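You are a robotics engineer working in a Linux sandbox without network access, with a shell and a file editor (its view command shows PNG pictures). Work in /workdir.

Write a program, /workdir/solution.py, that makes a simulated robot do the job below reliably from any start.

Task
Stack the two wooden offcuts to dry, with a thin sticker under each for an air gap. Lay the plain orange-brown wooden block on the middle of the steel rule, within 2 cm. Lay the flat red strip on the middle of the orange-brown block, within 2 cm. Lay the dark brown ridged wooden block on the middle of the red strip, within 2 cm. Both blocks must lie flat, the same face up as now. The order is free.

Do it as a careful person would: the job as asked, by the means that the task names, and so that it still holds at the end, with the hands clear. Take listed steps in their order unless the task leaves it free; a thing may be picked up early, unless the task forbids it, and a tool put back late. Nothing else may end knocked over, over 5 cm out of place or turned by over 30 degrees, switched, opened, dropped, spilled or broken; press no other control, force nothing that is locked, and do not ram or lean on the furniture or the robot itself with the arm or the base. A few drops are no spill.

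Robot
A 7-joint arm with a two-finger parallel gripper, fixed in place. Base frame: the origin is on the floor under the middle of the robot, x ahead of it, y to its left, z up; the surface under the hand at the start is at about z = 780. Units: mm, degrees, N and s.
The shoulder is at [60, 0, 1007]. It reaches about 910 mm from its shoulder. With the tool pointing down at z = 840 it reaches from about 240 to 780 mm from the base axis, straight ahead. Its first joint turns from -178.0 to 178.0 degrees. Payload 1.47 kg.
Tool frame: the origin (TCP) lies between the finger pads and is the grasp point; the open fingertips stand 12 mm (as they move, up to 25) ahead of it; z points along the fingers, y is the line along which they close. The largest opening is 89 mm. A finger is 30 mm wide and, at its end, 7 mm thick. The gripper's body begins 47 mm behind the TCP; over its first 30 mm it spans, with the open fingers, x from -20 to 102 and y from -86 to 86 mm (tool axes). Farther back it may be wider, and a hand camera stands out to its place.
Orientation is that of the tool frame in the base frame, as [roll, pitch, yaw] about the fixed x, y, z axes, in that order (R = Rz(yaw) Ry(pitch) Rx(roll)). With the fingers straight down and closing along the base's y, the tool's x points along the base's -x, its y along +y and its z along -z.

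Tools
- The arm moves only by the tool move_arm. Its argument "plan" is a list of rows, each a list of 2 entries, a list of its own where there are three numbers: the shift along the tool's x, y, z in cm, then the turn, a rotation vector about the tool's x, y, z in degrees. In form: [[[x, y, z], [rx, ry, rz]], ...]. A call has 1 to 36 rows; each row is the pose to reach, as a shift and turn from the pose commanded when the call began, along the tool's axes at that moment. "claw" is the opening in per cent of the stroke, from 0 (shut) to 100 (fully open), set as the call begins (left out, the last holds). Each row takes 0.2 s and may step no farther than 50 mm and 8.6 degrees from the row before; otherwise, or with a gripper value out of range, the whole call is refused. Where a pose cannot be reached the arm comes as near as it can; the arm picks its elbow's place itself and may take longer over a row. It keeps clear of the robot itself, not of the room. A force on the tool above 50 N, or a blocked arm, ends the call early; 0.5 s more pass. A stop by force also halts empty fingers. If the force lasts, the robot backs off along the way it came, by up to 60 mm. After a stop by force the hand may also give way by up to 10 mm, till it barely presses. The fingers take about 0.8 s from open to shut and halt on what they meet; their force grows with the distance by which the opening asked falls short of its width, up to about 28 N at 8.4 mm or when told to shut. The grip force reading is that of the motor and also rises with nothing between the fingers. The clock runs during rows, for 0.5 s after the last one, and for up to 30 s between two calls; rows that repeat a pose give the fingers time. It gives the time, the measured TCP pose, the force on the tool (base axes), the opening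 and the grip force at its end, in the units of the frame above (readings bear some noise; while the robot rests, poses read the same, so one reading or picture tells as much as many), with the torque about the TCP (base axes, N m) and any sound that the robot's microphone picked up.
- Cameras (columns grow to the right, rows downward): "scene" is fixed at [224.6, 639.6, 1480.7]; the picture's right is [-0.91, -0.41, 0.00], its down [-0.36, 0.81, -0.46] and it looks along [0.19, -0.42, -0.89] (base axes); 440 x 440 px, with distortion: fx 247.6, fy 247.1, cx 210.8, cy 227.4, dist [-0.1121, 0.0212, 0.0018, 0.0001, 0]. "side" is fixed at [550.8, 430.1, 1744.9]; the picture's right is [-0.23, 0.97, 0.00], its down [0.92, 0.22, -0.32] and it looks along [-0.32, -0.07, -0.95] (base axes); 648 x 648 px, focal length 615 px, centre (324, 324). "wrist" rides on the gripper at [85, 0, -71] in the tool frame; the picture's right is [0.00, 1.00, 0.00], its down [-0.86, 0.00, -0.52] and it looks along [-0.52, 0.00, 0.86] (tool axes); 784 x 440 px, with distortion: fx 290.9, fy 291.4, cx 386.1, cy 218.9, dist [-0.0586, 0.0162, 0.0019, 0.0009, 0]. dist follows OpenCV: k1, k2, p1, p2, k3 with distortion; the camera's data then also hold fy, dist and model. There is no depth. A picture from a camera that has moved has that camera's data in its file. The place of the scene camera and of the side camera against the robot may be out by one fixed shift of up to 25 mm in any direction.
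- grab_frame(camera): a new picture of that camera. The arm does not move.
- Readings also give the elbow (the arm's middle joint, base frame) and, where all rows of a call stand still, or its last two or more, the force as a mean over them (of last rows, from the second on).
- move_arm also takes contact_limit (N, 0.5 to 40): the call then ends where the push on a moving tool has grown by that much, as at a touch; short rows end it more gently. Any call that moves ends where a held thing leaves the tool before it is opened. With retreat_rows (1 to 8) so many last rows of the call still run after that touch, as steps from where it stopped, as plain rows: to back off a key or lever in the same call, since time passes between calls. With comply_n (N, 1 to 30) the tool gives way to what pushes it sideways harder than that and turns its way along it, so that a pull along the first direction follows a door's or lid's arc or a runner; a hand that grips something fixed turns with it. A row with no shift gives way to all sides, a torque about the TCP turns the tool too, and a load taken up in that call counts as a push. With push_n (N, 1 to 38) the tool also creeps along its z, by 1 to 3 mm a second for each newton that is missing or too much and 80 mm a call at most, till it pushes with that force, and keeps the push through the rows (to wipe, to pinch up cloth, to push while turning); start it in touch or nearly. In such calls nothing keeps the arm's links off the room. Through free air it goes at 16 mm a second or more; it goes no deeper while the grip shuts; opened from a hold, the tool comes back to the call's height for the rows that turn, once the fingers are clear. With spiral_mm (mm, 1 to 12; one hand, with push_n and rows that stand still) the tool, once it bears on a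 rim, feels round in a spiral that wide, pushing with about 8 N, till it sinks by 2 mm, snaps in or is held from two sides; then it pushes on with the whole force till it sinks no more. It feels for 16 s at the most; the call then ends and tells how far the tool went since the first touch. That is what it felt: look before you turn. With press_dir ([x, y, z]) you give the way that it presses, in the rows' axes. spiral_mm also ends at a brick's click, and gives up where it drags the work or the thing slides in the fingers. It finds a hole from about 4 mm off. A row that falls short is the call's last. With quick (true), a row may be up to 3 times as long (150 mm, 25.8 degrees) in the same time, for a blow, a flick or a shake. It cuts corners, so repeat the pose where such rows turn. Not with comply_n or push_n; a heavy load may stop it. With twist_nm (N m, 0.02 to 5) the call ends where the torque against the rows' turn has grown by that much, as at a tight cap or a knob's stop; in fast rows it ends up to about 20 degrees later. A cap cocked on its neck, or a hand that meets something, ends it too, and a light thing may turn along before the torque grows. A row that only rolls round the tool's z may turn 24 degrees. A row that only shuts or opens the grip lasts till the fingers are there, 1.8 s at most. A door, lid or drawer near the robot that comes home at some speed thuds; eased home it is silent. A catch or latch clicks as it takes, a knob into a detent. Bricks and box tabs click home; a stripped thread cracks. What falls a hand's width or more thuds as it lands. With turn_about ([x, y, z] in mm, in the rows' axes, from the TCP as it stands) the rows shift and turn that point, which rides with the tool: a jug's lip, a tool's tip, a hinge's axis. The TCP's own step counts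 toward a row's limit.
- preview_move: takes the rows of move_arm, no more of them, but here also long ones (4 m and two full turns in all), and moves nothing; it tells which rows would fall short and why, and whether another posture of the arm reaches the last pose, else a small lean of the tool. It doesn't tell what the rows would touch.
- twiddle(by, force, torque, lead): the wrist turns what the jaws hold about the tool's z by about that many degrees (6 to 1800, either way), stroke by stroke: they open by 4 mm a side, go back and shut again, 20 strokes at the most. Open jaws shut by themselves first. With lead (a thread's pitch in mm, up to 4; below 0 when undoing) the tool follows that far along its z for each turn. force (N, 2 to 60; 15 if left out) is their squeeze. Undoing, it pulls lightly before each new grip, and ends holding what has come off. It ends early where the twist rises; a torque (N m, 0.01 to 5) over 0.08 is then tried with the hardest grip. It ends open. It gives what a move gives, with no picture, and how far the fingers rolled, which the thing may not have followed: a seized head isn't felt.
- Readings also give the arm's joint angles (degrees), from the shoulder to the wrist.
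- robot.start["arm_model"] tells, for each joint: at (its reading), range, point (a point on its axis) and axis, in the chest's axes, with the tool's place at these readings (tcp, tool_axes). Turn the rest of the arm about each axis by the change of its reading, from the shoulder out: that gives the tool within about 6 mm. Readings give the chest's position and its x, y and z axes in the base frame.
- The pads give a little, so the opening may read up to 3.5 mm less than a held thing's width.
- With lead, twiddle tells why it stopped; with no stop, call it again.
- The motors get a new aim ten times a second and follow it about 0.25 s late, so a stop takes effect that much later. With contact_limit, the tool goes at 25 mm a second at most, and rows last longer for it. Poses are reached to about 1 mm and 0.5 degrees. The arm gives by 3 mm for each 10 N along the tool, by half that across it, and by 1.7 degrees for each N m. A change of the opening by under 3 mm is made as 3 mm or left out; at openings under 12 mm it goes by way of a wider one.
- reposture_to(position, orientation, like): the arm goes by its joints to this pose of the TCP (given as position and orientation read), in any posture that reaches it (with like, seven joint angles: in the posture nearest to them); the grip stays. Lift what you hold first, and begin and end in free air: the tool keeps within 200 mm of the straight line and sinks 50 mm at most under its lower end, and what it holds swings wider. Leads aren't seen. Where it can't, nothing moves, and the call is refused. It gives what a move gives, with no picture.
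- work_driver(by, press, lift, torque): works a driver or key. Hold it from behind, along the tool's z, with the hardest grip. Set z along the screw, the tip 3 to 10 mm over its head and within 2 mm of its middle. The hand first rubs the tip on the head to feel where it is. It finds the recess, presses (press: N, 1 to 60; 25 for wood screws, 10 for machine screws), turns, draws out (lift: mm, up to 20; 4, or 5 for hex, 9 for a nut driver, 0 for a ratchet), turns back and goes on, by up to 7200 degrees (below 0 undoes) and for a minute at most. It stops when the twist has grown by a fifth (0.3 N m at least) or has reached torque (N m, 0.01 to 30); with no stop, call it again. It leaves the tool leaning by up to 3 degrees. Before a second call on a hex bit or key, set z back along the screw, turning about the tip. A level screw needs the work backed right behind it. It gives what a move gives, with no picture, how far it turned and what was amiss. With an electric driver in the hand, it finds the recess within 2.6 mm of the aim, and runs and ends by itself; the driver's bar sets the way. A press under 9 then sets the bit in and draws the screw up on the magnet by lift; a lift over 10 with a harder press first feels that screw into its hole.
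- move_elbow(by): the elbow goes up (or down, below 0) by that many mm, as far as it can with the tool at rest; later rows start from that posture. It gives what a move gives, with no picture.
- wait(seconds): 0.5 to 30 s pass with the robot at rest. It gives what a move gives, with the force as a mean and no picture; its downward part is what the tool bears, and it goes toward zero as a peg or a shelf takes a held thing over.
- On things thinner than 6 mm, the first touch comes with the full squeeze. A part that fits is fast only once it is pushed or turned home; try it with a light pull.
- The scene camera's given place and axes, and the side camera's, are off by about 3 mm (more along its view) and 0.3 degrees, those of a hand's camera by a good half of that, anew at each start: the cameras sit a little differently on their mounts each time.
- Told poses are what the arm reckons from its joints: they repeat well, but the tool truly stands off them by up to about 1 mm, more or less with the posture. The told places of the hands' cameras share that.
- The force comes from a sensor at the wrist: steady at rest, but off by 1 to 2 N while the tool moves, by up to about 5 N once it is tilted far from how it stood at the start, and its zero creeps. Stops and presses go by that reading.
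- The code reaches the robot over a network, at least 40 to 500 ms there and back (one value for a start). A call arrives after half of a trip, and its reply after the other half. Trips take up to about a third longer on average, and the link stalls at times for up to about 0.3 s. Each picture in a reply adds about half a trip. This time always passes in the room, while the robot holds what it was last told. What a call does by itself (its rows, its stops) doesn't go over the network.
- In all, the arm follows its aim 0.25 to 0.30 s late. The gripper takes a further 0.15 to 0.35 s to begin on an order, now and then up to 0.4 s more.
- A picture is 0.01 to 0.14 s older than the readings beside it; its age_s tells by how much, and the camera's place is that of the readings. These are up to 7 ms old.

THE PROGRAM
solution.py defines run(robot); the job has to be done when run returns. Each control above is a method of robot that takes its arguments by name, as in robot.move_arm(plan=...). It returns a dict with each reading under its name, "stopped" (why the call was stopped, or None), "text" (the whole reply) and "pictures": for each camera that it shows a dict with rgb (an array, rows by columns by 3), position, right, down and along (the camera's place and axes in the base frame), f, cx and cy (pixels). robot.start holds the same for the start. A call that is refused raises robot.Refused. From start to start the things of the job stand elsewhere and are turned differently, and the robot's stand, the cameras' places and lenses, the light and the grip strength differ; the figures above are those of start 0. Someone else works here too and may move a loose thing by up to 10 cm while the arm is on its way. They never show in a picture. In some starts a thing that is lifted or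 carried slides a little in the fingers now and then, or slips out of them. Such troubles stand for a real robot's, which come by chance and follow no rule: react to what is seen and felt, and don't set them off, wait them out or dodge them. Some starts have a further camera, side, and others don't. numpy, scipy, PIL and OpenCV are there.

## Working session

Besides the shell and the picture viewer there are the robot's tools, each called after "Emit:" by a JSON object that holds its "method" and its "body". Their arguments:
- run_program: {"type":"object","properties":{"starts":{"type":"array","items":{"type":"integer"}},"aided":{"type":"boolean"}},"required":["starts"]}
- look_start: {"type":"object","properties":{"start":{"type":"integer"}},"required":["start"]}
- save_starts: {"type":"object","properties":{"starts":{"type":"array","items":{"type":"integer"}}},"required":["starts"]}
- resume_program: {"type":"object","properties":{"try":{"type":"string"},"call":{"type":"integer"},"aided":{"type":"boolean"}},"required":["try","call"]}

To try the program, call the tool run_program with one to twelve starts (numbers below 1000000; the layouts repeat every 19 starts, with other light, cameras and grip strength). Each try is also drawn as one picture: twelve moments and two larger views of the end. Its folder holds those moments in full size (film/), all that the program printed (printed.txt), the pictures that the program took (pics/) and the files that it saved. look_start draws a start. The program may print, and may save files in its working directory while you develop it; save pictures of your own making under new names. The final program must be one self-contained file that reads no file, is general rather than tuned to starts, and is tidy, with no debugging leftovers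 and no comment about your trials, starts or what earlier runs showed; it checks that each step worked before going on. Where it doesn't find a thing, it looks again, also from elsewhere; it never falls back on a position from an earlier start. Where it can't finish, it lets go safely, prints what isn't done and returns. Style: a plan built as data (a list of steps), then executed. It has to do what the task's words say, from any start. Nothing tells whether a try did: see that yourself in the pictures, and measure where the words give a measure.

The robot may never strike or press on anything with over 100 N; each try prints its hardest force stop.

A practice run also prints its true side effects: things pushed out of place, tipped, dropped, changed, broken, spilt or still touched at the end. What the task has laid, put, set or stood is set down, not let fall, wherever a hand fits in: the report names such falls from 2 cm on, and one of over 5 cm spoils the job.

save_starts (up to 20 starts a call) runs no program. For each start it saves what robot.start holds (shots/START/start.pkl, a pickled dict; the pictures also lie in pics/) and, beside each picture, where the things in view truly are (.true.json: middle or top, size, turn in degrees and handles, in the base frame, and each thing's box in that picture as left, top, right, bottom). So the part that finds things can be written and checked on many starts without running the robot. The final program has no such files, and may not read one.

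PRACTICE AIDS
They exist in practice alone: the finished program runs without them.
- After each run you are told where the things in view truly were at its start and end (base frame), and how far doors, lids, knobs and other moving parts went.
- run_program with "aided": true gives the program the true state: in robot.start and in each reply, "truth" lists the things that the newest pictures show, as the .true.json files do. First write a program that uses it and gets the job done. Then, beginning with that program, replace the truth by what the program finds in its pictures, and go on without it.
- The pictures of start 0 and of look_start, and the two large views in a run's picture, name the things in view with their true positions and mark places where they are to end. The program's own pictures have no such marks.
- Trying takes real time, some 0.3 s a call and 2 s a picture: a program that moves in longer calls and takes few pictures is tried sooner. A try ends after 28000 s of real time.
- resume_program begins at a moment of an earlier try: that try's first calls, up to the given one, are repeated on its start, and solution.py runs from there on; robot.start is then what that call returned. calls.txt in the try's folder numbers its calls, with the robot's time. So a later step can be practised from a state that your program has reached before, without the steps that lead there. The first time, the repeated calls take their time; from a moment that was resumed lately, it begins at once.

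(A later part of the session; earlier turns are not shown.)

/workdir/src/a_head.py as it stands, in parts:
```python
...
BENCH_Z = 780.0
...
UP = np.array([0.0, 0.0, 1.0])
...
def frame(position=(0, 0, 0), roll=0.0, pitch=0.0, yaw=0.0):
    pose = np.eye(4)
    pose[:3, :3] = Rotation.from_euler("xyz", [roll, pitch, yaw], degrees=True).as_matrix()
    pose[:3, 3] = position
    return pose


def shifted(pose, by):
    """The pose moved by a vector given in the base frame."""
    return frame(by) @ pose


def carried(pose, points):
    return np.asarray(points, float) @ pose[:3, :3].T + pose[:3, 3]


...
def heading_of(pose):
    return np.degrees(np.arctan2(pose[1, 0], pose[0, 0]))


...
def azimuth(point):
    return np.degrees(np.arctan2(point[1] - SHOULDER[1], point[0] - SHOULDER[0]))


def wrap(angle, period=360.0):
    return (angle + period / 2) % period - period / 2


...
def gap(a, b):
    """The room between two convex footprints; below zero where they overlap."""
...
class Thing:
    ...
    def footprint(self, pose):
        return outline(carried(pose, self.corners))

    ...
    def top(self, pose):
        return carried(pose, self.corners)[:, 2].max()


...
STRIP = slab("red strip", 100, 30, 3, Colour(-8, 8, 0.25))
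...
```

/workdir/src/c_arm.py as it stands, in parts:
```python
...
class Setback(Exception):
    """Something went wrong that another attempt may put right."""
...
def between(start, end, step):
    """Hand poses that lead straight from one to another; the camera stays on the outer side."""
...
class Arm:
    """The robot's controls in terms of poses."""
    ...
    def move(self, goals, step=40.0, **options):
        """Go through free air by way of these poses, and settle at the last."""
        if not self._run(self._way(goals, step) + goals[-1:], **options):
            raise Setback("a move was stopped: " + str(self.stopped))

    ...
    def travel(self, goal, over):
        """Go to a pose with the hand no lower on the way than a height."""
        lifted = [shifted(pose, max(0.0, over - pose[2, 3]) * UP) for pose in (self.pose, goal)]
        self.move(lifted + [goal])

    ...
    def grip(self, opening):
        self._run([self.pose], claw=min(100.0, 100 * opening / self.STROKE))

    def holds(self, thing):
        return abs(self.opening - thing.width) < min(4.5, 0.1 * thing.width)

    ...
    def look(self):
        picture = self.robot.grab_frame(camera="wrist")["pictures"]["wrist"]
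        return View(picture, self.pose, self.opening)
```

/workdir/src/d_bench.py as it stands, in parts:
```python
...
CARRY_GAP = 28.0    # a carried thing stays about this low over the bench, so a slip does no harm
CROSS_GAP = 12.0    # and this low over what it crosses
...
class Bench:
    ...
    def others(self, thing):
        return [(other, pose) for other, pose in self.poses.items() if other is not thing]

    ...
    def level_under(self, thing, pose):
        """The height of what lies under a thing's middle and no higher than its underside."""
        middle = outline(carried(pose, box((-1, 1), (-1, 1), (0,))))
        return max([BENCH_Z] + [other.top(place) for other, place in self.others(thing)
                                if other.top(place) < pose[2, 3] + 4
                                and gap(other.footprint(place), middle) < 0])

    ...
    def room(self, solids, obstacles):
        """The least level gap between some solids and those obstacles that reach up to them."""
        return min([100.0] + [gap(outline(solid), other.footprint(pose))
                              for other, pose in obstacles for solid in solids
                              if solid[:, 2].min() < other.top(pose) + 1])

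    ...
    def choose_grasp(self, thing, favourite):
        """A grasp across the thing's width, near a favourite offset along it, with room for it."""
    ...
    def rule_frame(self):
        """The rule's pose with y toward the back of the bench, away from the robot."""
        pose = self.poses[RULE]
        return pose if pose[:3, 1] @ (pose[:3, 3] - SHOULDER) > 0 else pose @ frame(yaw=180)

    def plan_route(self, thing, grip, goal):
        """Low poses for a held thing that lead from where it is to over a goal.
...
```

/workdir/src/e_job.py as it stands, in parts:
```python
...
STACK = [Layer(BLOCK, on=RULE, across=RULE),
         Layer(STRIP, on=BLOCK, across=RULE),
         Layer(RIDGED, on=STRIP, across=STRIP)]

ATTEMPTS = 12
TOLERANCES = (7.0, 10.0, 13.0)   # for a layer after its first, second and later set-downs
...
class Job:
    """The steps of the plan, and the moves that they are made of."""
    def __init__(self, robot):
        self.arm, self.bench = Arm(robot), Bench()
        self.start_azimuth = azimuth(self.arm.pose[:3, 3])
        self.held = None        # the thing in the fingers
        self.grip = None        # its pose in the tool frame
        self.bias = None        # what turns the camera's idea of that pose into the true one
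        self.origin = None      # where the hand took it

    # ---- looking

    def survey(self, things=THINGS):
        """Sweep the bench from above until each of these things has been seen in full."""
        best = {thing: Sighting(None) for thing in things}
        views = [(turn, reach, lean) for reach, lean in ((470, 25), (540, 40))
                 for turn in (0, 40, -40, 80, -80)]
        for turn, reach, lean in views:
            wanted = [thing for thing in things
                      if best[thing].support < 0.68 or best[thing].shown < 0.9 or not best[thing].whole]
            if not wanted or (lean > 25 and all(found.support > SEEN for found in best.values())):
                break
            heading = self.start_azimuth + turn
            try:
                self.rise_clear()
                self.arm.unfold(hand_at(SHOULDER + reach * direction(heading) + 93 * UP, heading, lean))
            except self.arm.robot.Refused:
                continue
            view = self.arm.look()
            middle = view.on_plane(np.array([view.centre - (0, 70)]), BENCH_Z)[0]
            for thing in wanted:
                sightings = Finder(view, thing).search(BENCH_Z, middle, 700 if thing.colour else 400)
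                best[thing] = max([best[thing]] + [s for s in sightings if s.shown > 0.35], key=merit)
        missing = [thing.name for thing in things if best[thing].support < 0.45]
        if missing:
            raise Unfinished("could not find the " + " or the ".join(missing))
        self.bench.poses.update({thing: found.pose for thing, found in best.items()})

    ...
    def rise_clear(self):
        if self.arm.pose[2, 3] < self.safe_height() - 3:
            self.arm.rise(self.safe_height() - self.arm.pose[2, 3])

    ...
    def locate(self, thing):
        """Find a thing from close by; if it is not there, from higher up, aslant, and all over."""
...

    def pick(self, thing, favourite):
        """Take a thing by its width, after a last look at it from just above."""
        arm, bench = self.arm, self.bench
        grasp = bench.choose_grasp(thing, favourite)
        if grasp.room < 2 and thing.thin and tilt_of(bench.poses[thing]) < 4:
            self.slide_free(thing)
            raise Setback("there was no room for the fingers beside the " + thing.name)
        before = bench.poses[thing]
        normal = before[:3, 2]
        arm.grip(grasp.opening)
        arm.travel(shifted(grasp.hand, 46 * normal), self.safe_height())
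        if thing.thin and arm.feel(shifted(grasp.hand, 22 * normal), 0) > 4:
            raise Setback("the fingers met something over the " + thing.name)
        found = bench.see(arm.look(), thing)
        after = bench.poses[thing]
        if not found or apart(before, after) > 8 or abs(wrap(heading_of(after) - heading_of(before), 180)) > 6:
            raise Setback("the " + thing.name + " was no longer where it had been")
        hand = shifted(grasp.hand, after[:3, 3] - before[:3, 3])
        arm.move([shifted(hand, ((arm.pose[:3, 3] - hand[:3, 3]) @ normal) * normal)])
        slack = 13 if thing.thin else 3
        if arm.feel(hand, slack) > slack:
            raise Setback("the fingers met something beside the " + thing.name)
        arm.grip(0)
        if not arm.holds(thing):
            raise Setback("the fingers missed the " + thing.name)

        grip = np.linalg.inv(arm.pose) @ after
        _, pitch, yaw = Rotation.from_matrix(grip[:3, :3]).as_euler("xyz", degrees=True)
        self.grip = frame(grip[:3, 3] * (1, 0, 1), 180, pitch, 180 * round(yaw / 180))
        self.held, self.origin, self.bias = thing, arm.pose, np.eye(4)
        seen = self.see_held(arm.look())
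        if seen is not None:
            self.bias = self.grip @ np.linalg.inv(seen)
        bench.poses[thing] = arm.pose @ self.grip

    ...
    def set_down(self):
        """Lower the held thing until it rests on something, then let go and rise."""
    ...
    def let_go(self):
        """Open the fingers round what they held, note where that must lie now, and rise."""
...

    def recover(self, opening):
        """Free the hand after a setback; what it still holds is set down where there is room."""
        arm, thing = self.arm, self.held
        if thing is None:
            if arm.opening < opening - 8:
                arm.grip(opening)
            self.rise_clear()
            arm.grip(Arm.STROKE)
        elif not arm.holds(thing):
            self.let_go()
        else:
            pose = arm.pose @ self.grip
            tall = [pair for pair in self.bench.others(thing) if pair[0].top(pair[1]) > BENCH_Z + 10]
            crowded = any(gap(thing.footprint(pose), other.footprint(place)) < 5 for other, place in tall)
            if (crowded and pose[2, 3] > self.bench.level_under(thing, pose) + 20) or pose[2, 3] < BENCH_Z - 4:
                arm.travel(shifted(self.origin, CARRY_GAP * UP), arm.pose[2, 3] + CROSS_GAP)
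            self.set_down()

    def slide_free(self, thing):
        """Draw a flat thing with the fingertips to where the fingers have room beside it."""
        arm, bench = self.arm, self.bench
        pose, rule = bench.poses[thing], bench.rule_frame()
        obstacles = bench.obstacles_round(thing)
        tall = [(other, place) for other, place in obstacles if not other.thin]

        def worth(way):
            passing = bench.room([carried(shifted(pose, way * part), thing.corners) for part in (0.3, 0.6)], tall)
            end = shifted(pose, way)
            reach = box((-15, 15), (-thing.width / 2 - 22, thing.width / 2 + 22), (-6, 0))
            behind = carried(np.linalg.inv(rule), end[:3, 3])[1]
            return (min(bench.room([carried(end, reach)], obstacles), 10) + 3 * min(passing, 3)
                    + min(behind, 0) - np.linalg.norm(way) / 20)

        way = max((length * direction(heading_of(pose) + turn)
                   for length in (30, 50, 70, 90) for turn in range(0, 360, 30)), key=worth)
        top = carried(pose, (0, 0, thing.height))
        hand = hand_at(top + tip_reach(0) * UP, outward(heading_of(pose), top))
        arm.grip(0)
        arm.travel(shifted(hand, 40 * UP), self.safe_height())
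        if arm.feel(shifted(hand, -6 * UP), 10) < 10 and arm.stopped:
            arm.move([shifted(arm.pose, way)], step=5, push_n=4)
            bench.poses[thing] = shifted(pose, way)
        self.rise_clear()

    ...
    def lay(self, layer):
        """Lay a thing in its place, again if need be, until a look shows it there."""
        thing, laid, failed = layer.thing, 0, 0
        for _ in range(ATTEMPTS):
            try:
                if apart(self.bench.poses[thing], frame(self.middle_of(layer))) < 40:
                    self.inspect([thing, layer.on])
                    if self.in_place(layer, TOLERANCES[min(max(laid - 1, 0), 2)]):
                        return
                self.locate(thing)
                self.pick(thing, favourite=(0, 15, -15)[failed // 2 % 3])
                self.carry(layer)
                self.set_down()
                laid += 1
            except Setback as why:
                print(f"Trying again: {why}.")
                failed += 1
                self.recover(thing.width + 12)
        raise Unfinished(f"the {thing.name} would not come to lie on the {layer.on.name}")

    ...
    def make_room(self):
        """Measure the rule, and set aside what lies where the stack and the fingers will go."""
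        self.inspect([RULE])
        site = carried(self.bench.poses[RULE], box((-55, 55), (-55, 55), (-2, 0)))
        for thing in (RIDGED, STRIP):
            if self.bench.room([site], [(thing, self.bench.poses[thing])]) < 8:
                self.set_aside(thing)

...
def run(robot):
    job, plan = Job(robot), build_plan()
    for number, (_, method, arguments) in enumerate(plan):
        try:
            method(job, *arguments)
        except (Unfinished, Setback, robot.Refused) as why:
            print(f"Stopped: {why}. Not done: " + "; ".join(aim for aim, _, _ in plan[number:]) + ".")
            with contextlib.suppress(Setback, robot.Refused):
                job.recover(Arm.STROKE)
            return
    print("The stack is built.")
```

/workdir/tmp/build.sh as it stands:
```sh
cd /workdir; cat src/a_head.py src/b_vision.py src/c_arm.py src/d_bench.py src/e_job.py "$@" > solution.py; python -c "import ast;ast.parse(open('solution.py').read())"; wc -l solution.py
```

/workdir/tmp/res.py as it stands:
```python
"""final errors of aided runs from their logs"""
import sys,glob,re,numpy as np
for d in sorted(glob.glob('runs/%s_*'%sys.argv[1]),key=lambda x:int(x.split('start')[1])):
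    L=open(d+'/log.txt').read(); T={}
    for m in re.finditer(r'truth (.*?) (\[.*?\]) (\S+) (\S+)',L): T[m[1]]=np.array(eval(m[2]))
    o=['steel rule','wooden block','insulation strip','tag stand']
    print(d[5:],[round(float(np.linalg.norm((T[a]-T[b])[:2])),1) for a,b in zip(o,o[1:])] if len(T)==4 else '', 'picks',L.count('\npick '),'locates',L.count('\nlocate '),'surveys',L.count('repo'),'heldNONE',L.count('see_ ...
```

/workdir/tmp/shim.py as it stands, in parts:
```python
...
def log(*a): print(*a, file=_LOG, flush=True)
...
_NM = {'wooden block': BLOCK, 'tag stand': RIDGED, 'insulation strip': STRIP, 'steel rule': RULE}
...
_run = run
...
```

```bash
cd /workdir && python tmp/res.py 008 | cut -c1-150; grep -v -E "snap|see_held|  see " runs/008_start4/log.txt | awk '/^lay orange/,0' | grep -E "^(pick|carry|!!|lay|set_down|slide)|truth|left the|plan_route|choose" | cut -c1-200
```

```text
008_start1 [2.2, 1.0, 3.6] picks 3 locates 3 surveys 3 heldNONE 0 SHORT 0 []
008_start3 [1.0, 1.0, 3.2] picks 4 locates 4 surveys 4 heldNONE 0 SHORT 0 ["carry Setback('a move was stopped: stopped in row 10: the held thing left 
008_start4 [1.4, 2.8, 5.4] picks 9 locates 9 surveys 2 heldNONE 0 SHORT 0 ["carry Setback('a move was stopped: stopped in row 2: the held thing left t
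008_start9 [1.0, 2.0, 1.0] picks 5 locates 5 surveys 4 heldNONE 0 SHORT 0 ["pick Setback('the orange-brown block was no longer where it had been')", "
008_start11 [1.4, 1.0, 3.2] picks 7 locates 9 surveys 3 heldNONE 0 SHORT 0 ["pick Setback('the red strip was no longer where it had been')", "carry Se
008_start15 [1.0, 1.0, 4.5] picks 4 locates 4 surveys 2 heldNONE 0 SHORT 0 []
lay orange-brown block
pick orange-brown block
   choose_grasp [91.9, 564.4, 804.9] h134.9 t0.0 open 76.0 room 100.0 (0.0s)
carry orange-brown block
   plan_route -440,-90,37 -406,-63,37 -373,-35,37 -340,-7,37 -306,19,37 -273,47,37 -240,75,44 -206,103,44 -173,130,44 -140,158,37 -106,186,37 -81,179,37 -63,140,44 -45,99,44 -27,59,37 -9,19,37 (1.1s)
    78.8 move 3 {} [92.3, 564.0, 842.1] [180, 0, 135] w 49.1 Fz 0.1 stopped in row 3: the held thing left the tool; th 
!! carry Setback('a move was stopped: stopped in row 3: the held thing left the tool; the commanded pose is now the measured one')
pick orange-brown block
   choose_grasp [92.5, 564.0, 804.9] h134.6 t0.0 open 76.0 room 100.0 (0.0s)
carry orange-brown block
   plan_route -438,-91,37 -405,-63,37 -372,-35,37 -338,-8,37 -305,19,37 -272,47,37 -238,75,44 -205,102,44 -172,130,44 -138,158,37 -105,186,37 -80,180,37 -62,140,44 -44,100,44 -26,60,37 -8,20,37 (1.2s)
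      truth wooden block [94.0, 562.0, 797.0] 40.0 0
    97.4 move 3 {} [92.7, 562.6, 842.3] [-180, 0, 134] w 49.1 Fz 0.1 stopped in row 3: the held thing left the tool; th 
!! carry Setback('a move was stopped: stopped in row 3: the held thing left the tool; the commanded pose is now the measured one')
pick orange-brown block
   choose_grasp [83.2, 575.1, 804.9] h129.9 t0.0 open 76.0 room 100.0 (0.0s)
carry orange-brown block
   plan_route -438,-91,37 -405,-65,37 -372,-40,37 -339,-14,37 -307,11,37 -275,37,37 -244,64,44 -212,90,44 -181,117,44 -150,144,37 -119,172,37 -88,200,37 -70,160,37 -52,119,44 -35,80,44 -17,40,37 0,0,3
      truth wooden block [93.0, 562.0, 834.0] 40.0 0
      truth wooden block [190.0, 543.0, 797.0] 16.0 0
    118.2 move 11 {} [241.5, 548.5, 842.2] [-180, 0, 100] w 47.3 Fz 0.5 stopped in row 8: the held thing left the tool; th 
!! carry Setback('a move was stopped: stopped in row 8: the held thing left the tool; the commanded pose is now the measured one')
pick orange-brown block
   choose_grasp [184.6, 557.7, 804.9] h105.6 t0.0 open 76.0 room 100.0 (0.0s)
carry orange-brown block
   plan_route -360,-30,37 -330,-4,37 -300,22,37 -271,48,37 -241,75,44 -212,102,44 -183,130,44 -154,157,37 -125,185,37 -100,181,37 -80,145,37 -60,109,44 -40,72,44 -20,36,37 0,0,37 (0.9s)
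      truth wooden block [190.0, 543.0, 835.0] 16.0 0
      truth wooden block [265.0, 530.0, 797.0] -3.0 0
    139.7 move 7 {} [309.8, 541.5, 840.8] [-180, 0, 83] w 8.8 Fz 0.0 stopped in row 7: the held thing left the tool; th 
!! carry Setback('a move was stopped: stopped in row 7: the held thing left the tool; the commanded pose is now the measured one')
pick orange-brown block
   choose_grasp [263.4, 515.9, 804.9] h87.2 t0.0 open 76.0 room 83.8 (0.0s)
carry orange-brown block
   plan_route -302,18,37 -269,49,37 -235,79,44 -202,110,44 -169,140,37 -135,170,37 -102,200,37 -83,163,37 -64,127,44 -46,90,44 -27,54,37 -9,18,37 (0.8s)
      truth wooden block [266.0, 530.0, 835.0] -3.0 0
      truth wooden block [310.0, 525.0, 834.0] -11.0 0
      truth wooden block [510.0, 441.0, 834.0] -50.0 0
      truth wooden block [449.0, 289.0, 833.0] -50.0 0
set_down
      truth wooden block [449.0, 289.0, 799.0] -49.0 0
      truth wooden block [449.0, 289.0, 799.0] -50.0 0
lay red strip
pick red strip
   choose_grasp [661.0, 334.4, 798.7] h44.9 t0.0 open 46.0 room 100.0 (0.2s)
carry red strip
   plan_route 103,190,28 85,153,28 67,116,49 50,79,49 30,48,49 10,16,49 (0.2s)
      truth insulation strip [661.0, 335.0, 809.0] 45.0 0
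      truth insulation strip [621.0, 324.0, 809.0] 43.0 0
      truth insulation strip [450.0, 291.0, 830.0] 41.0 0
set_down
      truth insulation strip [451.0, 291.0, 818.0] 41.0 0
lay dark ridged block
pick dark ridged block
   choose_grasp [363.2, 388.0, 806.9] h40.9 t0.0 open 76 room 48.4 (0.1s)
carry dark ridged block
   plan_route -130,0,32 -120,0,32 -110,0,49 -100,0,52 -90,0,52 -80,0,52 -70,1,52 -49,1,52 -16,2,52 (0.2s)
      truth tag stand [364.0, 388.0, 827.0] 41.0 0
      truth tag stand [374.0, 377.0, 827.0] 20.0 0
      truth tag stand [451.0, 290.0, 846.0] -49.0 0
      truth tag stand [453.0, 286.0, 846.0] -49.0 1
set_down
      truth tag stand [453.0, 286.0, 834.0] -49.0 1
```

```bash
cd /workdir && for s in 4 15; do awk '/^lay red/,0' runs/008_start$s/log.txt | awk '/^lay dark/,0' | grep -v -E " move | repo |plan_route" | cut -c1-150; done
```

```text
lay dark ridged block
locate dark ridged block
   snap 41
   see dark ridged block [363.2, 388.0, 782.0] h40.9 t0.0 sup 0.81 sh 1.00 True (0.1s)
pick dark ridged block
   choose_grasp [363.2, 388.0, 806.9] h40.9 t0.0 open 76 room 48.4 (0.1s)
   snap 42
   see dark ridged block [362.9, 387.6, 782.0] h40.7 t0.0 sup 0.86 sh 1.00 True (0.1s)
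   snap 43
   see_held [0.0, -0.5, 23.2] h0.0 t0.1 -> [0.0, -0.5, 23.2] h0.0 t0.1 (0.3s)
carry dark ridged block
      truth tag stand [364.0, 388.0, 827.0] 41.0 0
   snap 44
   see_held [-0.0, -0.2, 23.0] h-0.0 t0.0 -> [-1.0, 0.3, 25.3] h-0.0 t0.2 (0.3s)
   see red strip [453.2, 287.4, 817.0] h40.5 t0.0 sup 1.00 sh 0.65 False (0.0s)
      truth tag stand [374.0, 377.0, 827.0] 20.0 0
   snap 45
   see_held [0.3, -0.0, 23.0] h0.0 t0.1 -> [-0.6, 0.5, 25.2] h0.0 t0.3 (0.3s)
   see red strip [450.4, 286.7, 817.0] h40.5 t0.0 sup 0.98 sh 0.93 True (0.0s)
      truth tag stand [451.0, 290.0, 846.0] -49.0 0
   snap 46
   see_held [-0.1, 1.0, 22.5] h-0.0 t0.8 -> [-1.0, 1.5, 24.8] h-0.0 t0.5 (0.2s)
   see red strip NONE (0.5s)
      truth tag stand [453.0, 286.0, 846.0] -49.0 1
   snap 47
   see_held [0.4, 1.0, 22.5] h-0.0 t0.5 -> [-0.5, 1.5, 24.8] h-0.0 t0.7 (0.2s)
   see red strip NONE (0.5s)
set_down
      truth tag stand [453.0, 286.0, 834.0] -49.0 1
let_go
inspect dark ridged block red strip
   snap 48
   see dark ridged block [452.1, 285.8, 820.0] h-49.2 t0.0 sup 0.87 sh 1.00 True (0.1s)
   see red strip [447.6, 290.2, 817.0] h39.8 t0.0 sup 0.87 sh 0.28 False (0.0s)
   see orange-brown block [448.6, 289.4, 782.0] h40.8 t0.0 sup 0.86 sh 0.42 False (0.0s)
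   see steel rule [447.9, 288.9, 780.0] h130.6 t0.0 sup 1.00 sh 0.78 True (0.0s)
check_stack
inspect steel rule red strip dark ridged block
   snap 49
   see dark ridged block [452.0, 285.8, 820.0] h-49.2 t0.0 sup 0.88 sh 1.00 True (0.1s)
   see red strip [447.3, 290.4, 817.0] h39.4 t0.0 sup 0.93 sh 0.28 False (0.0s)
   see orange-brown block [448.5, 289.6, 782.0] h40.7 t0.0 sup 0.86 sh 0.42 False (0.0s)
   see steel rule [447.8, 289.0, 780.0] h130.6 t0.0 sup 1.00 sh 0.77 True (0.0s)
lay dark ridged block
locate dark ridged block
   snap 24
   see dark ridged block [337.6, 323.0, 782.0] h41.5 t0.0 sup 0.80 sh 1.00 True (0.1s)
pick dark ridged block
   choose_grasp [337.6, 323.0, 806.9] h41.5 t0.0 open 76 room 47.9 (0.1s)
   snap 25
   see dark ridged block [337.5, 322.5, 782.0] h41.6 t0.0 sup 0.86 sh 1.00 True (0.1s)
   snap 26
   see_held [0.2, -0.5, 24.6] h-0.0 t0.4 -> [0.2, -0.5, 24.6] h-0.0 t0.4 (0.2s)
carry dark ridged block
      truth tag stand [339.0, 323.0, 826.0] 42.0 0
   snap 27
   see_held [0.8, -0.3, 24.4] h-0.0 t0.4 -> [0.4, 0.3, 25.2] h-0.0 t0.2 (0.2s)
      truth tag stand [329.0, 335.0, 827.0] 62.0 0
   snap 28
   see_held [0.2, -1.0, 24.5] h-0.0 t0.8 -> [-0.1, -0.5, 25.3] h-0.0 t0.5 (0.2s)
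   see red strip [248.8, 421.2, 817.0] h41.4 t0.0 sup 1.00 sh 0.89 True (0.0s)
      truth tag stand [248.0, 423.0, 846.0] 131.0 0
   snap 29
   see_held [1.3, -1.3, 24.4] h-0.0 t0.1 -> [0.9, -0.8, 25.2] h-0.0 t0.4 (0.2s)
   see red strip NONE (0.5s)
set_down
      truth tag stand [248.0, 423.0, 834.0] 131.0 0
let_go
inspect dark ridged block red strip
   snap 30
   see dark ridged block [246.3, 422.2, 820.0] h131.6 t0.0 sup 0.91 sh 1.00 True (0.1s)
   see red strip [250.0, 419.8, 817.0] h41.6 t0.0 sup 1.00 sh 0.25 False (0.0s)
   see orange-brown block [251.2, 419.5, 782.0] h42.1 t0.0 sup 1.00 sh 0.43 False (0.0s)
   see steel rule [251.3, 419.7, 780.0] h131.5 t0.0 sup 1.00 sh 0.77 True (0.0s)
check_stack
inspect steel rule red strip dark ridged block
   snap 31
   see dark ridged block [246.4, 421.8, 820.0] h131.4 t0.0 sup 0.94 sh 1.00 True (0.1s)
   see red strip [250.3, 419.5, 817.0] h41.5 t0.0 sup 1.00 sh 0.25 False (0.0s)
   see orange-brown block [251.1, 419.6, 782.0] h41.3 t0.0 sup 1.00 sh 0.43 False (0.0s)
   see steel rule [251.3, 419.2, 780.0] h131.5 t0.0 sup 1.00 sh 0.77 True (0.0s)
```

```bash
cd /workdir && python - <<'EOF'
s=open('src/c_arm.py').read()
s=s.replace('''raise Setback("a move was stopped: " + str(self.stopped))''','''raise Setback("a move was " + self.stopped.split(";")[0])''')
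open('src/c_arm.py','w').write(s)
s=open('src/e_job.py').read()
s=s.replace("ATTEMPTS = 12","ATTEMPTS = 16")
s=s.replace("""        self.origin = None      # where the hand took it
""","""        self.origin = None      # where the hand took it
        self.misses = 0         # grasps that failed since the last good one
""")
s=s.replace('''    def pick(self, thing, favourite):''','''    def pick(self, thing):''')
s=s.replace('''        grasp = bench.choose_grasp(thing, favourite)
''','''        grasp = bench.choose_grasp(thing, favourite=(0, 20, -20)[self.misses % 3])
''')
s=s.replace('''        slack = 13 if thing.thin else 3
''','''        self.misses += 1
        slack = 13 if thing.thin else 3
''')
s=s.replace("self.held, self.origin, self.bias = thing, arm.pose, np.eye(4)","self.held, self.origin, self.bias, self.misses = thing, arm.pose, np.eye(4), 0")
a=s.index("    def recover(self"); b=s.index("    def slide_free(self")
s=s[:a]+'''    def free_hand(self):
        """Get the hand empty, open and clear; what it still holds is set down where there is room."""
        arm, thing = self.arm, self.held
        if thing and arm.holds(thing):
            pose = arm.pose @ self.grip
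            tall = [pair for pair in self.bench.others(thing) if pair[0].top(pair[1]) > BENCH_Z + 10]
            crowded = any(gap(thing.footprint(pose), other.footprint(place)) < 5 for other, place in tall)
            if (crowded and pose[2, 3] > self.bench.level_under(thing, pose) + 20) or pose[2, 3] < BENCH_Z - 4:
                arm.travel(shifted(self.origin, CARRY_GAP * UP), arm.pose[2, 3] + CROSS_GAP)
            self.set_down()
        elif thing:
            self.let_go()
        self.rise_clear()
        if arm.opening < Arm.STROKE - 4:
            arm.grip(Arm.STROKE)

'''+s[b:]
s=s.replace('''        if not arm.holds(thing):
            raise Setback("the fingers missed the " + thing.name)
''','''        if not arm.holds(thing):
            arm.grip(max(grasp.opening, arm.opening + 6))
            raise Setback("the fingers missed the " + thing.name)
''')
s=s.replace('''        self.rise_clear()
        self.arm.grip(Arm.STROKE)

    def free_hand''','''        self.free_hand()

    def free_hand''')
s=s.replace('''        thing, laid, failed = layer.thing, 0, 0
        for _ in range(ATTEMPTS):
            try:
''','''        thing, laid = layer.thing, 0
        for _ in range(ATTEMPTS):
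            try:
                self.free_hand()
''')
s=s.replace("self.pick(thing, favourite=(0, 15, -15)[failed // 2 % 3])","self.pick(thing)")
s=s.replace('''                failed += 1
                self.recover(thing.width + 12)
''','')
s=s.replace("job.recover(Arm.STROKE)","job.free_hand()")
open('src/e_job.py','w').write(s)
s=open('tmp/shim.py').read()
s=s.replace(" recover "," ")
open('tmp/shim.py','w').write(s)
EOF
cat > tmp/t_drop.py <<'EOF'

def drop(job, thing, x, y, yaw, moving):
    for _ in range(6):
        try:
            job.free_hand(); job.locate(thing); job.pick(thing)
            rule = job.bench.rule_frame()
            opts = [rule @ frame((x, y, 0), yaw=yaw + k) for k in (0, 180)]
            goal = min(opts, key=lambda p: abs(wrap(heading_of(p @ np.linalg.inv(job.grip)) - azimuth(p[:3, 3]))))
            route = job.bench.plan_route(thing, job.grip, goal)
            job.arm.move([p @ np.linalg.inv(job.grip) for p in route])
            if moving:
                job.arm._run(between(job.arm.pose, shifted(job.arm.pose, -np.sign(x) * 50 * rule[:3, 0]), 22), claw=(thing.width + 6) / .89)
            else:
                job.arm.grip(thing.width + 6)
            job.let_go()
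            job.arm.look()
            t = [v for k, v in job.arm.robot.truth.items() if _NM[k] is thing][0]
            log('DROP', thing.name, x, y, yaw, moving, '->', carried(np.linalg.inv(rule), t['centre']).round().tolist(), 'yaw', round(wrap(t['yaw'] - heading_of(rule), 180)), 'tilt', t['tilt'])
            return
        except Setback as e: log('drop setback', e)

def test(robot):
    job = Job(robot); job.survey(); job.make_room(); job.lay(STACK[0])
    k = int(robot.start['position'][0]) 
    rng = np.random.default_rng(k)
    for n in range(SCEN_N):
        x, y, yaw, moving = scenario(rng, n)
        drop(job, STRIP, x, y, yaw, moving)
        try: job.lay(STACK[1]); log('RECOVERED')
        except Unfinished as e: log('FAILED', e); return
SCEN_N = 5
def scenario(rng, n):
    return [(52, 0, 90, 0), (42, 5, 90, 0), (35, 0, 85, 0), (int(rng.uniform(38, 60)), 0, 90, 1), (130, int(rng.uniform(-5, 30)), int(rng.uniform(-15, 15)), 0)][(n + int(rng.integers(0, 1))) % 5]
EOF
sh tmp/build.sh tmp/shim.py tmp/t_drop.py
```

```text
1153 solution.py
```

Emit:
{"method": "run_program", "body": {"starts": [1,2], "aided": true}}

```text
start 1: the program ran to its end; ended at 468 s after 273 calls; force stops 0; side effects: none; picture: runs/009_start1/film.png
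truly, at the start (base frame, mm): wooden block middle [-1.0, 625.0, 797.0], turned 45.0 degrees; steel rule middle [217.0, 448.0, 781.0], turned -49.0 degrees; insulation strip middle [602.0, 115.0, 781.0], turned 45.0 degrees; tag stand middle [420.0, 267.0, 795.0], turned 45.0 degrees; marker pen middle [195.0, 637.0, 785.0], turned 42.0 degrees
truly, at the end (base frame, mm): wooden block middle [222.0, 445.0, 799.0], turned -49.0 degrees; steel rule middle [217.0, 449.0, 781.0], turned -49.0 degrees; insulation strip middle [220.0, 446.0, 818.0], turned 41.0 degrees; tag stand middle [420.0, 267.0, 795.0], turned 45.0 degrees; marker pen middle [195.0, 637.0, 785.0], turned 42.0 degrees; charger lead middle [430.0, 649.0, 785.0]; black cable cutting middle [588.0, 538.0, 788.0], turned 38.0 degrees; black cable cutting middle [595.0, 515.0, 788.0], turned 38.0 degrees; black cable cutting middle [602.0, 491.0, 788.0], turned 38.0 degrees; bent wire middle [550.0, 690.0, 795.0], turned 45.0 degrees; hand micrometer middle [10.0, 780.0, 788.0], turned 33.0 degrees; black cable cutting middle [609.0, 469.0, 788.0], turned 38.0 degrees
truly, parts that move: hand micrometer thimble turns from 0 (shut) to 360 (open) degrees: -0 at the start, -0 to -0 on the way, -0 at the end
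Trying again: there was no room for the fingers beside the red strip.
Trying again: there was no room for the fingers beside the red strip.
Trying again: there was no room for the fingers beside the red strip.
Trying again: there was no room for the fingers beside the red strip.
Trying again: there was no room for the fingers beside the red strip.
Trying again: there was no room for the fingers beside the red strip.
Trying again: there was no room for the fingers beside the red strip.

start 2: the program ran to its end; ended at 539 s after 277 calls; force stops 0; side effects: none; picture: runs/009_start2/film.png
truly, at the start (base frame, mm): wooden block middle [20.0, 697.0, 797.0], turned 45.0 degrees; steel rule middle [252.0, 484.0, 781.0], turned -49.0 degrees; insulation strip middle [618.0, 290.0, 781.0], turned 45.0 degrees; tag stand middle [481.0, 392.0, 795.0], turned 45.0 degrees; marker pen middle [231.0, 672.0, 785.0], turned 42.0 degrees
truly, at the end (base frame, mm): wooden block middle [266.0, 474.0, 799.0], turned -50.0 degrees; steel rule middle [253.0, 484.0, 781.0], turned -49.0 degrees; insulation strip middle [268.0, 477.0, 818.0], turned 41.0 degrees; tag stand middle [481.0, 392.0, 795.0], turned 45.0 degrees; marker pen middle [231.0, 672.0, 785.0], turned 42.0 degrees; charger lead middle [465.0, 685.0, 785.0]; black cable cutting middle [623.0, 574.0, 788.0], turned 38.0 degrees; black cable cutting middle [630.0, 550.0, 788.0], turned 38.0 degrees; black cable cutting middle [637.0, 527.0, 788.0], turned 38.0 degrees; bent wire middle [585.0, 725.0, 795.0], turned 45.0 degrees; hand micrometer middle [45.0, 815.0, 788.0], turned 33.0 degrees; black cable cutting middle [645.0, 504.0, 788.0], turned 38.0 degrees
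truly, parts that move: hand micrometer thimble turns from 0 (shut) to 360 (open) degrees: -0 at the start, -0 to -0 on the way, -0 at the end; water bath power switch turns from 0 (shut) to 50 (open) degrees: -0 at the start, -0 to -0 on the way, -0 at the end
Trying again: the orange-brown block was no longer where it had been.
Trying again: there was no room for the fingers beside the red strip.
Trying again: there was no room for the fingers beside the red strip.
Trying again: could not see the orange-brown block.
Trying again: there was no room for the fingers beside the red strip.
```

```bash
cd /workdir && for s in 1 2; do echo == $s; awk '/^DROP/,0' runs/009_start$s/log.txt >/dev/null; sed -n '/^DROP/,$p' runs/009_start$s/log.txt | grep -E "^(DROP|RECOV|FAIL|slide|survey)|push_n|truth (wooden|steel)|choose|NONE" | cut -c1-150; done
```

```text
== 1
DROP red strip 52 0 90 0 -> [50.0, -0.0, 3.0] yaw 88 tilt 0
   choose_grasp [291.0, 443.1, 800.7] h39.2 t0.0 open 46.0 room -17.6 (0.2s)
slide_free red strip
    115.7 move 12 {'push_n': 4} [301.9, 419.7, 808.1] [180, 0, 40] w 0.0 Fz 3.1  
   choose_grasp [326.7, 444.6, 798.7] h39.5 t0.0 open 46.0 room 10.7 (0.2s)
   see orange-brown block NONE (1.7s)
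   see orange-brown block NONE (1.7s)
RECOVERED
   choose_grasp [218.7, 451.5, 835.7] h40.4 t0.0 open 46.0 room 100.0 (0.0s)
DROP red strip 42 5 90 0 -> [60.0, 4.0, 3.0] yaw -83 tilt 180
   choose_grasp [228.4, 368.3, 800.7] h48.0 t0.0 open 46.0 room -18.6 (0.1s)
slide_free red strip
    185.6 move 11 {'push_n': 4} [308.7, 420.7, 807.9] [-180, 0, 48] w 0.0 Fz 3.5  
   choose_grasp [332.0, 452.9, 798.7] h47.8 t0.0 open 46.0 room 11.3 (0.1s)
   see orange-brown block NONE (1.1s)
RECOVERED
   choose_grasp [220.2, 452.0, 835.7] h41.1 t0.0 open 46.0 room 100.0 (0.0s)
DROP red strip 35 0 85 0 -> [64.0, -0.0, 3.0] yaw -81 tilt 0
   choose_grasp [229.1, 362.9, 800.7] h49.8 t0.0 open 46.0 room -13.5 (0.2s)
slide_free red strip
    256.7 move 11 {'push_n': 4} [309.0, 418.5, 808.1] [-180, 0, 50] w 0.0 Fz 2.8  
   choose_grasp [332.6, 453.7, 798.7] h49.7 t0.0 open 46.0 room 10.2 (0.2s)
   see orange-brown block NONE (1.2s)
      truth wooden block [216.0, 450.0, 799.0] -48.0 0
RECOVERED
   choose_grasp [219.6, 452.2, 835.7] h41.3 t0.0 open 46.0 room 100.0 (0.0s)
      truth wooden block [221.0, 445.0, 799.0] -49.0 0
DROP red strip 41 0 90 1 -> [64.0, -10.0, 3.0] yaw -89 tilt 180
   choose_grasp [216.7, 361.3, 800.7] h41.7 t0.0 open 46.0 room -8.8 (0.2s)
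slide_free red strip
    328.9 move 16 {'push_n': 4} [322.4, 409.1, 808.1] [180, 0, 42] w 0.0 Fz 3.0  
   choose_grasp [339.8, 431.3, 798.7] h42.3 t0.0 open 46.0 room 8.6 (0.2s)
      truth wooden block [221.0, 445.0, 799.0] -48.0 0
RECOVERED
   choose_grasp [224.0, 447.5, 835.7] h40.9 t0.0 open 46.0 room 100.0 (0.0s)
      truth wooden block [221.0, 445.0, 799.0] -49.0 0
DROP red strip 130 -2 2 0 -> [130.0, -2.0, 3.0] yaw 1 tilt 180
   choose_grasp [301.5, 347.9, 800.7] h131.7 t0.0 open 46.0 room -5.5 (0.2s)
slide_free red strip
    400.2 move 16 {'push_n': 4} [353.7, 394.6, 804.1] [-180, 0, 132] w 0.0 Fz 3.4  
   choose_grasp [317.1, 360.5, 800.7] h130.8 t0.0 open 46.0 room -19.0 (0.1s)
slide_free red strip
    417.0 move 12 {'push_n': 4} [354.9, 393.3, 805.3] [180, 0, 131] w 0.0 Fz 0.5  
   choose_grasp [334.7, 377.9, 798.7] h130.8 t0.0 open 40.0 room -3.5 (0.2s)
slide_free red strip
    432.4 move 7 {'push_n': 4} [364.7, 383.9, 806.9] [-180, 0, 131] w 0.0 Fz 4.0  
   choose_grasp [358.8, 383.3, 798.7] h132.0 t0.0 open 46.0 room 9.0 (0.1s)
RECOVERED
== 2
DROP red strip 52 0 90 0 -> [50.0, 1.0, 3.0] yaw -89 tilt 0
   choose_grasp [248.7, 417.8, 800.7] h41.1 t0.0 open 46.0 room -17.8 (0.2s)
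slide_free red strip
    111.6 move 16 {'push_n': 4} [355.1, 464.0, 807.8] [-180, 0, 41] w 0.0 Fz 3.3  
   choose_grasp [365.9, 480.7, 798.7] h41.5 t0.0 open 46.0 room 8.8 (0.2s)
RECOVERED
   choose_grasp [255.4, 492.1, 835.7] h40.2 t0.0 open 46.0 room 100.0 (0.0s)
      truth wooden block [254.0, 487.0, 799.0] -49.0 0
      truth wooden block [254.0, 487.0, 799.0] -50.0 0
DROP red strip 42 5 90 0 -> [57.0, 6.0, 3.0] yaw -79 tilt 180
   choose_grasp [262.5, 410.0, 800.7] h50.5 t0.0 open 46.0 room -17.2 (0.1s)
slide_free red strip
    192.2 move 16 {'push_n': 4} [364.0, 436.7, 808.0] [-180, 0, 51] w 0.0 Fz 2.7  
   choose_grasp [354.4, 439.5, 798.7] h51.4 t0.0 open 46.0 room 5.3 (0.2s)
RECOVERED
   choose_grasp [254.5, 490.6, 835.7] h40.3 t0.0 open 46.0 room 100.0 (0.0s)
      truth wooden block [258.0, 482.0, 799.0] -50.0 0
DROP red strip 35 0 85 0 -> [36.0, -0.0, 38.0] yaw 86 tilt 180
   see orange-brown block NONE (1.2s)
   see orange-brown block NONE (1.2s)
   see orange-brown block NONE (1.7s)
   see orange-brown block NONE (1.4s)
   see orange-brown block NONE (1.5s)
survey orange-brown block
   see orange-brown block NONE (1.4s)
   see orange-brown block NONE (1.8s)
   see orange-brown block NONE (1.5s)
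   see orange-brown block NONE (1.3s)
   choose_grasp [274.9, 460.1, 835.7] h35.8 t0.0 open 46.0 room 100.0 (0.0s)
      truth wooden block [262.0, 477.0, 799.0] -50.0 0
RECOVERED
   choose_grasp [261.9, 481.2, 835.7] h40.5 t0.0 open 46.0 room 100.0 (0.0s)
      truth wooden block [257.0, 484.0, 799.0] -50.0 0
DROP red strip 39 0 90 1 -> [31.0, 0.0, 38.0] yaw -89 tilt 180
   choose_grasp [272.5, 464.5, 835.7] h40.3 t0.0 open 46.0 room 100.0 (0.0s)
      truth wooden block [261.0, 479.0, 799.0] -49.0 0
RECOVERED
   choose_grasp [262.2, 482.5, 835.7] h40.3 t0.0 open 46.0 room 100.0 (0.0s)
      truth wooden block [266.0, 474.0, 799.0] -50.0 0
DROP red strip 130 16 1 0 -> [129.0, 14.0, 3.0] yaw 2 tilt 180
   choose_grasp [346.0, 396.6, 800.7] h131.6 t0.0 open 46.0 room -14.8 (0.2s)
slide_free red strip
    494.3 move 16 {'push_n': 4} [397.8, 443.5, 806.7] [-180, 0, 132] w 0.0 Fz 4.5  
   choose_grasp [385.5, 432.7, 798.7] h131.9 t0.0 open 46.0 room 17.6 (0.1s)
RECOVERED
```

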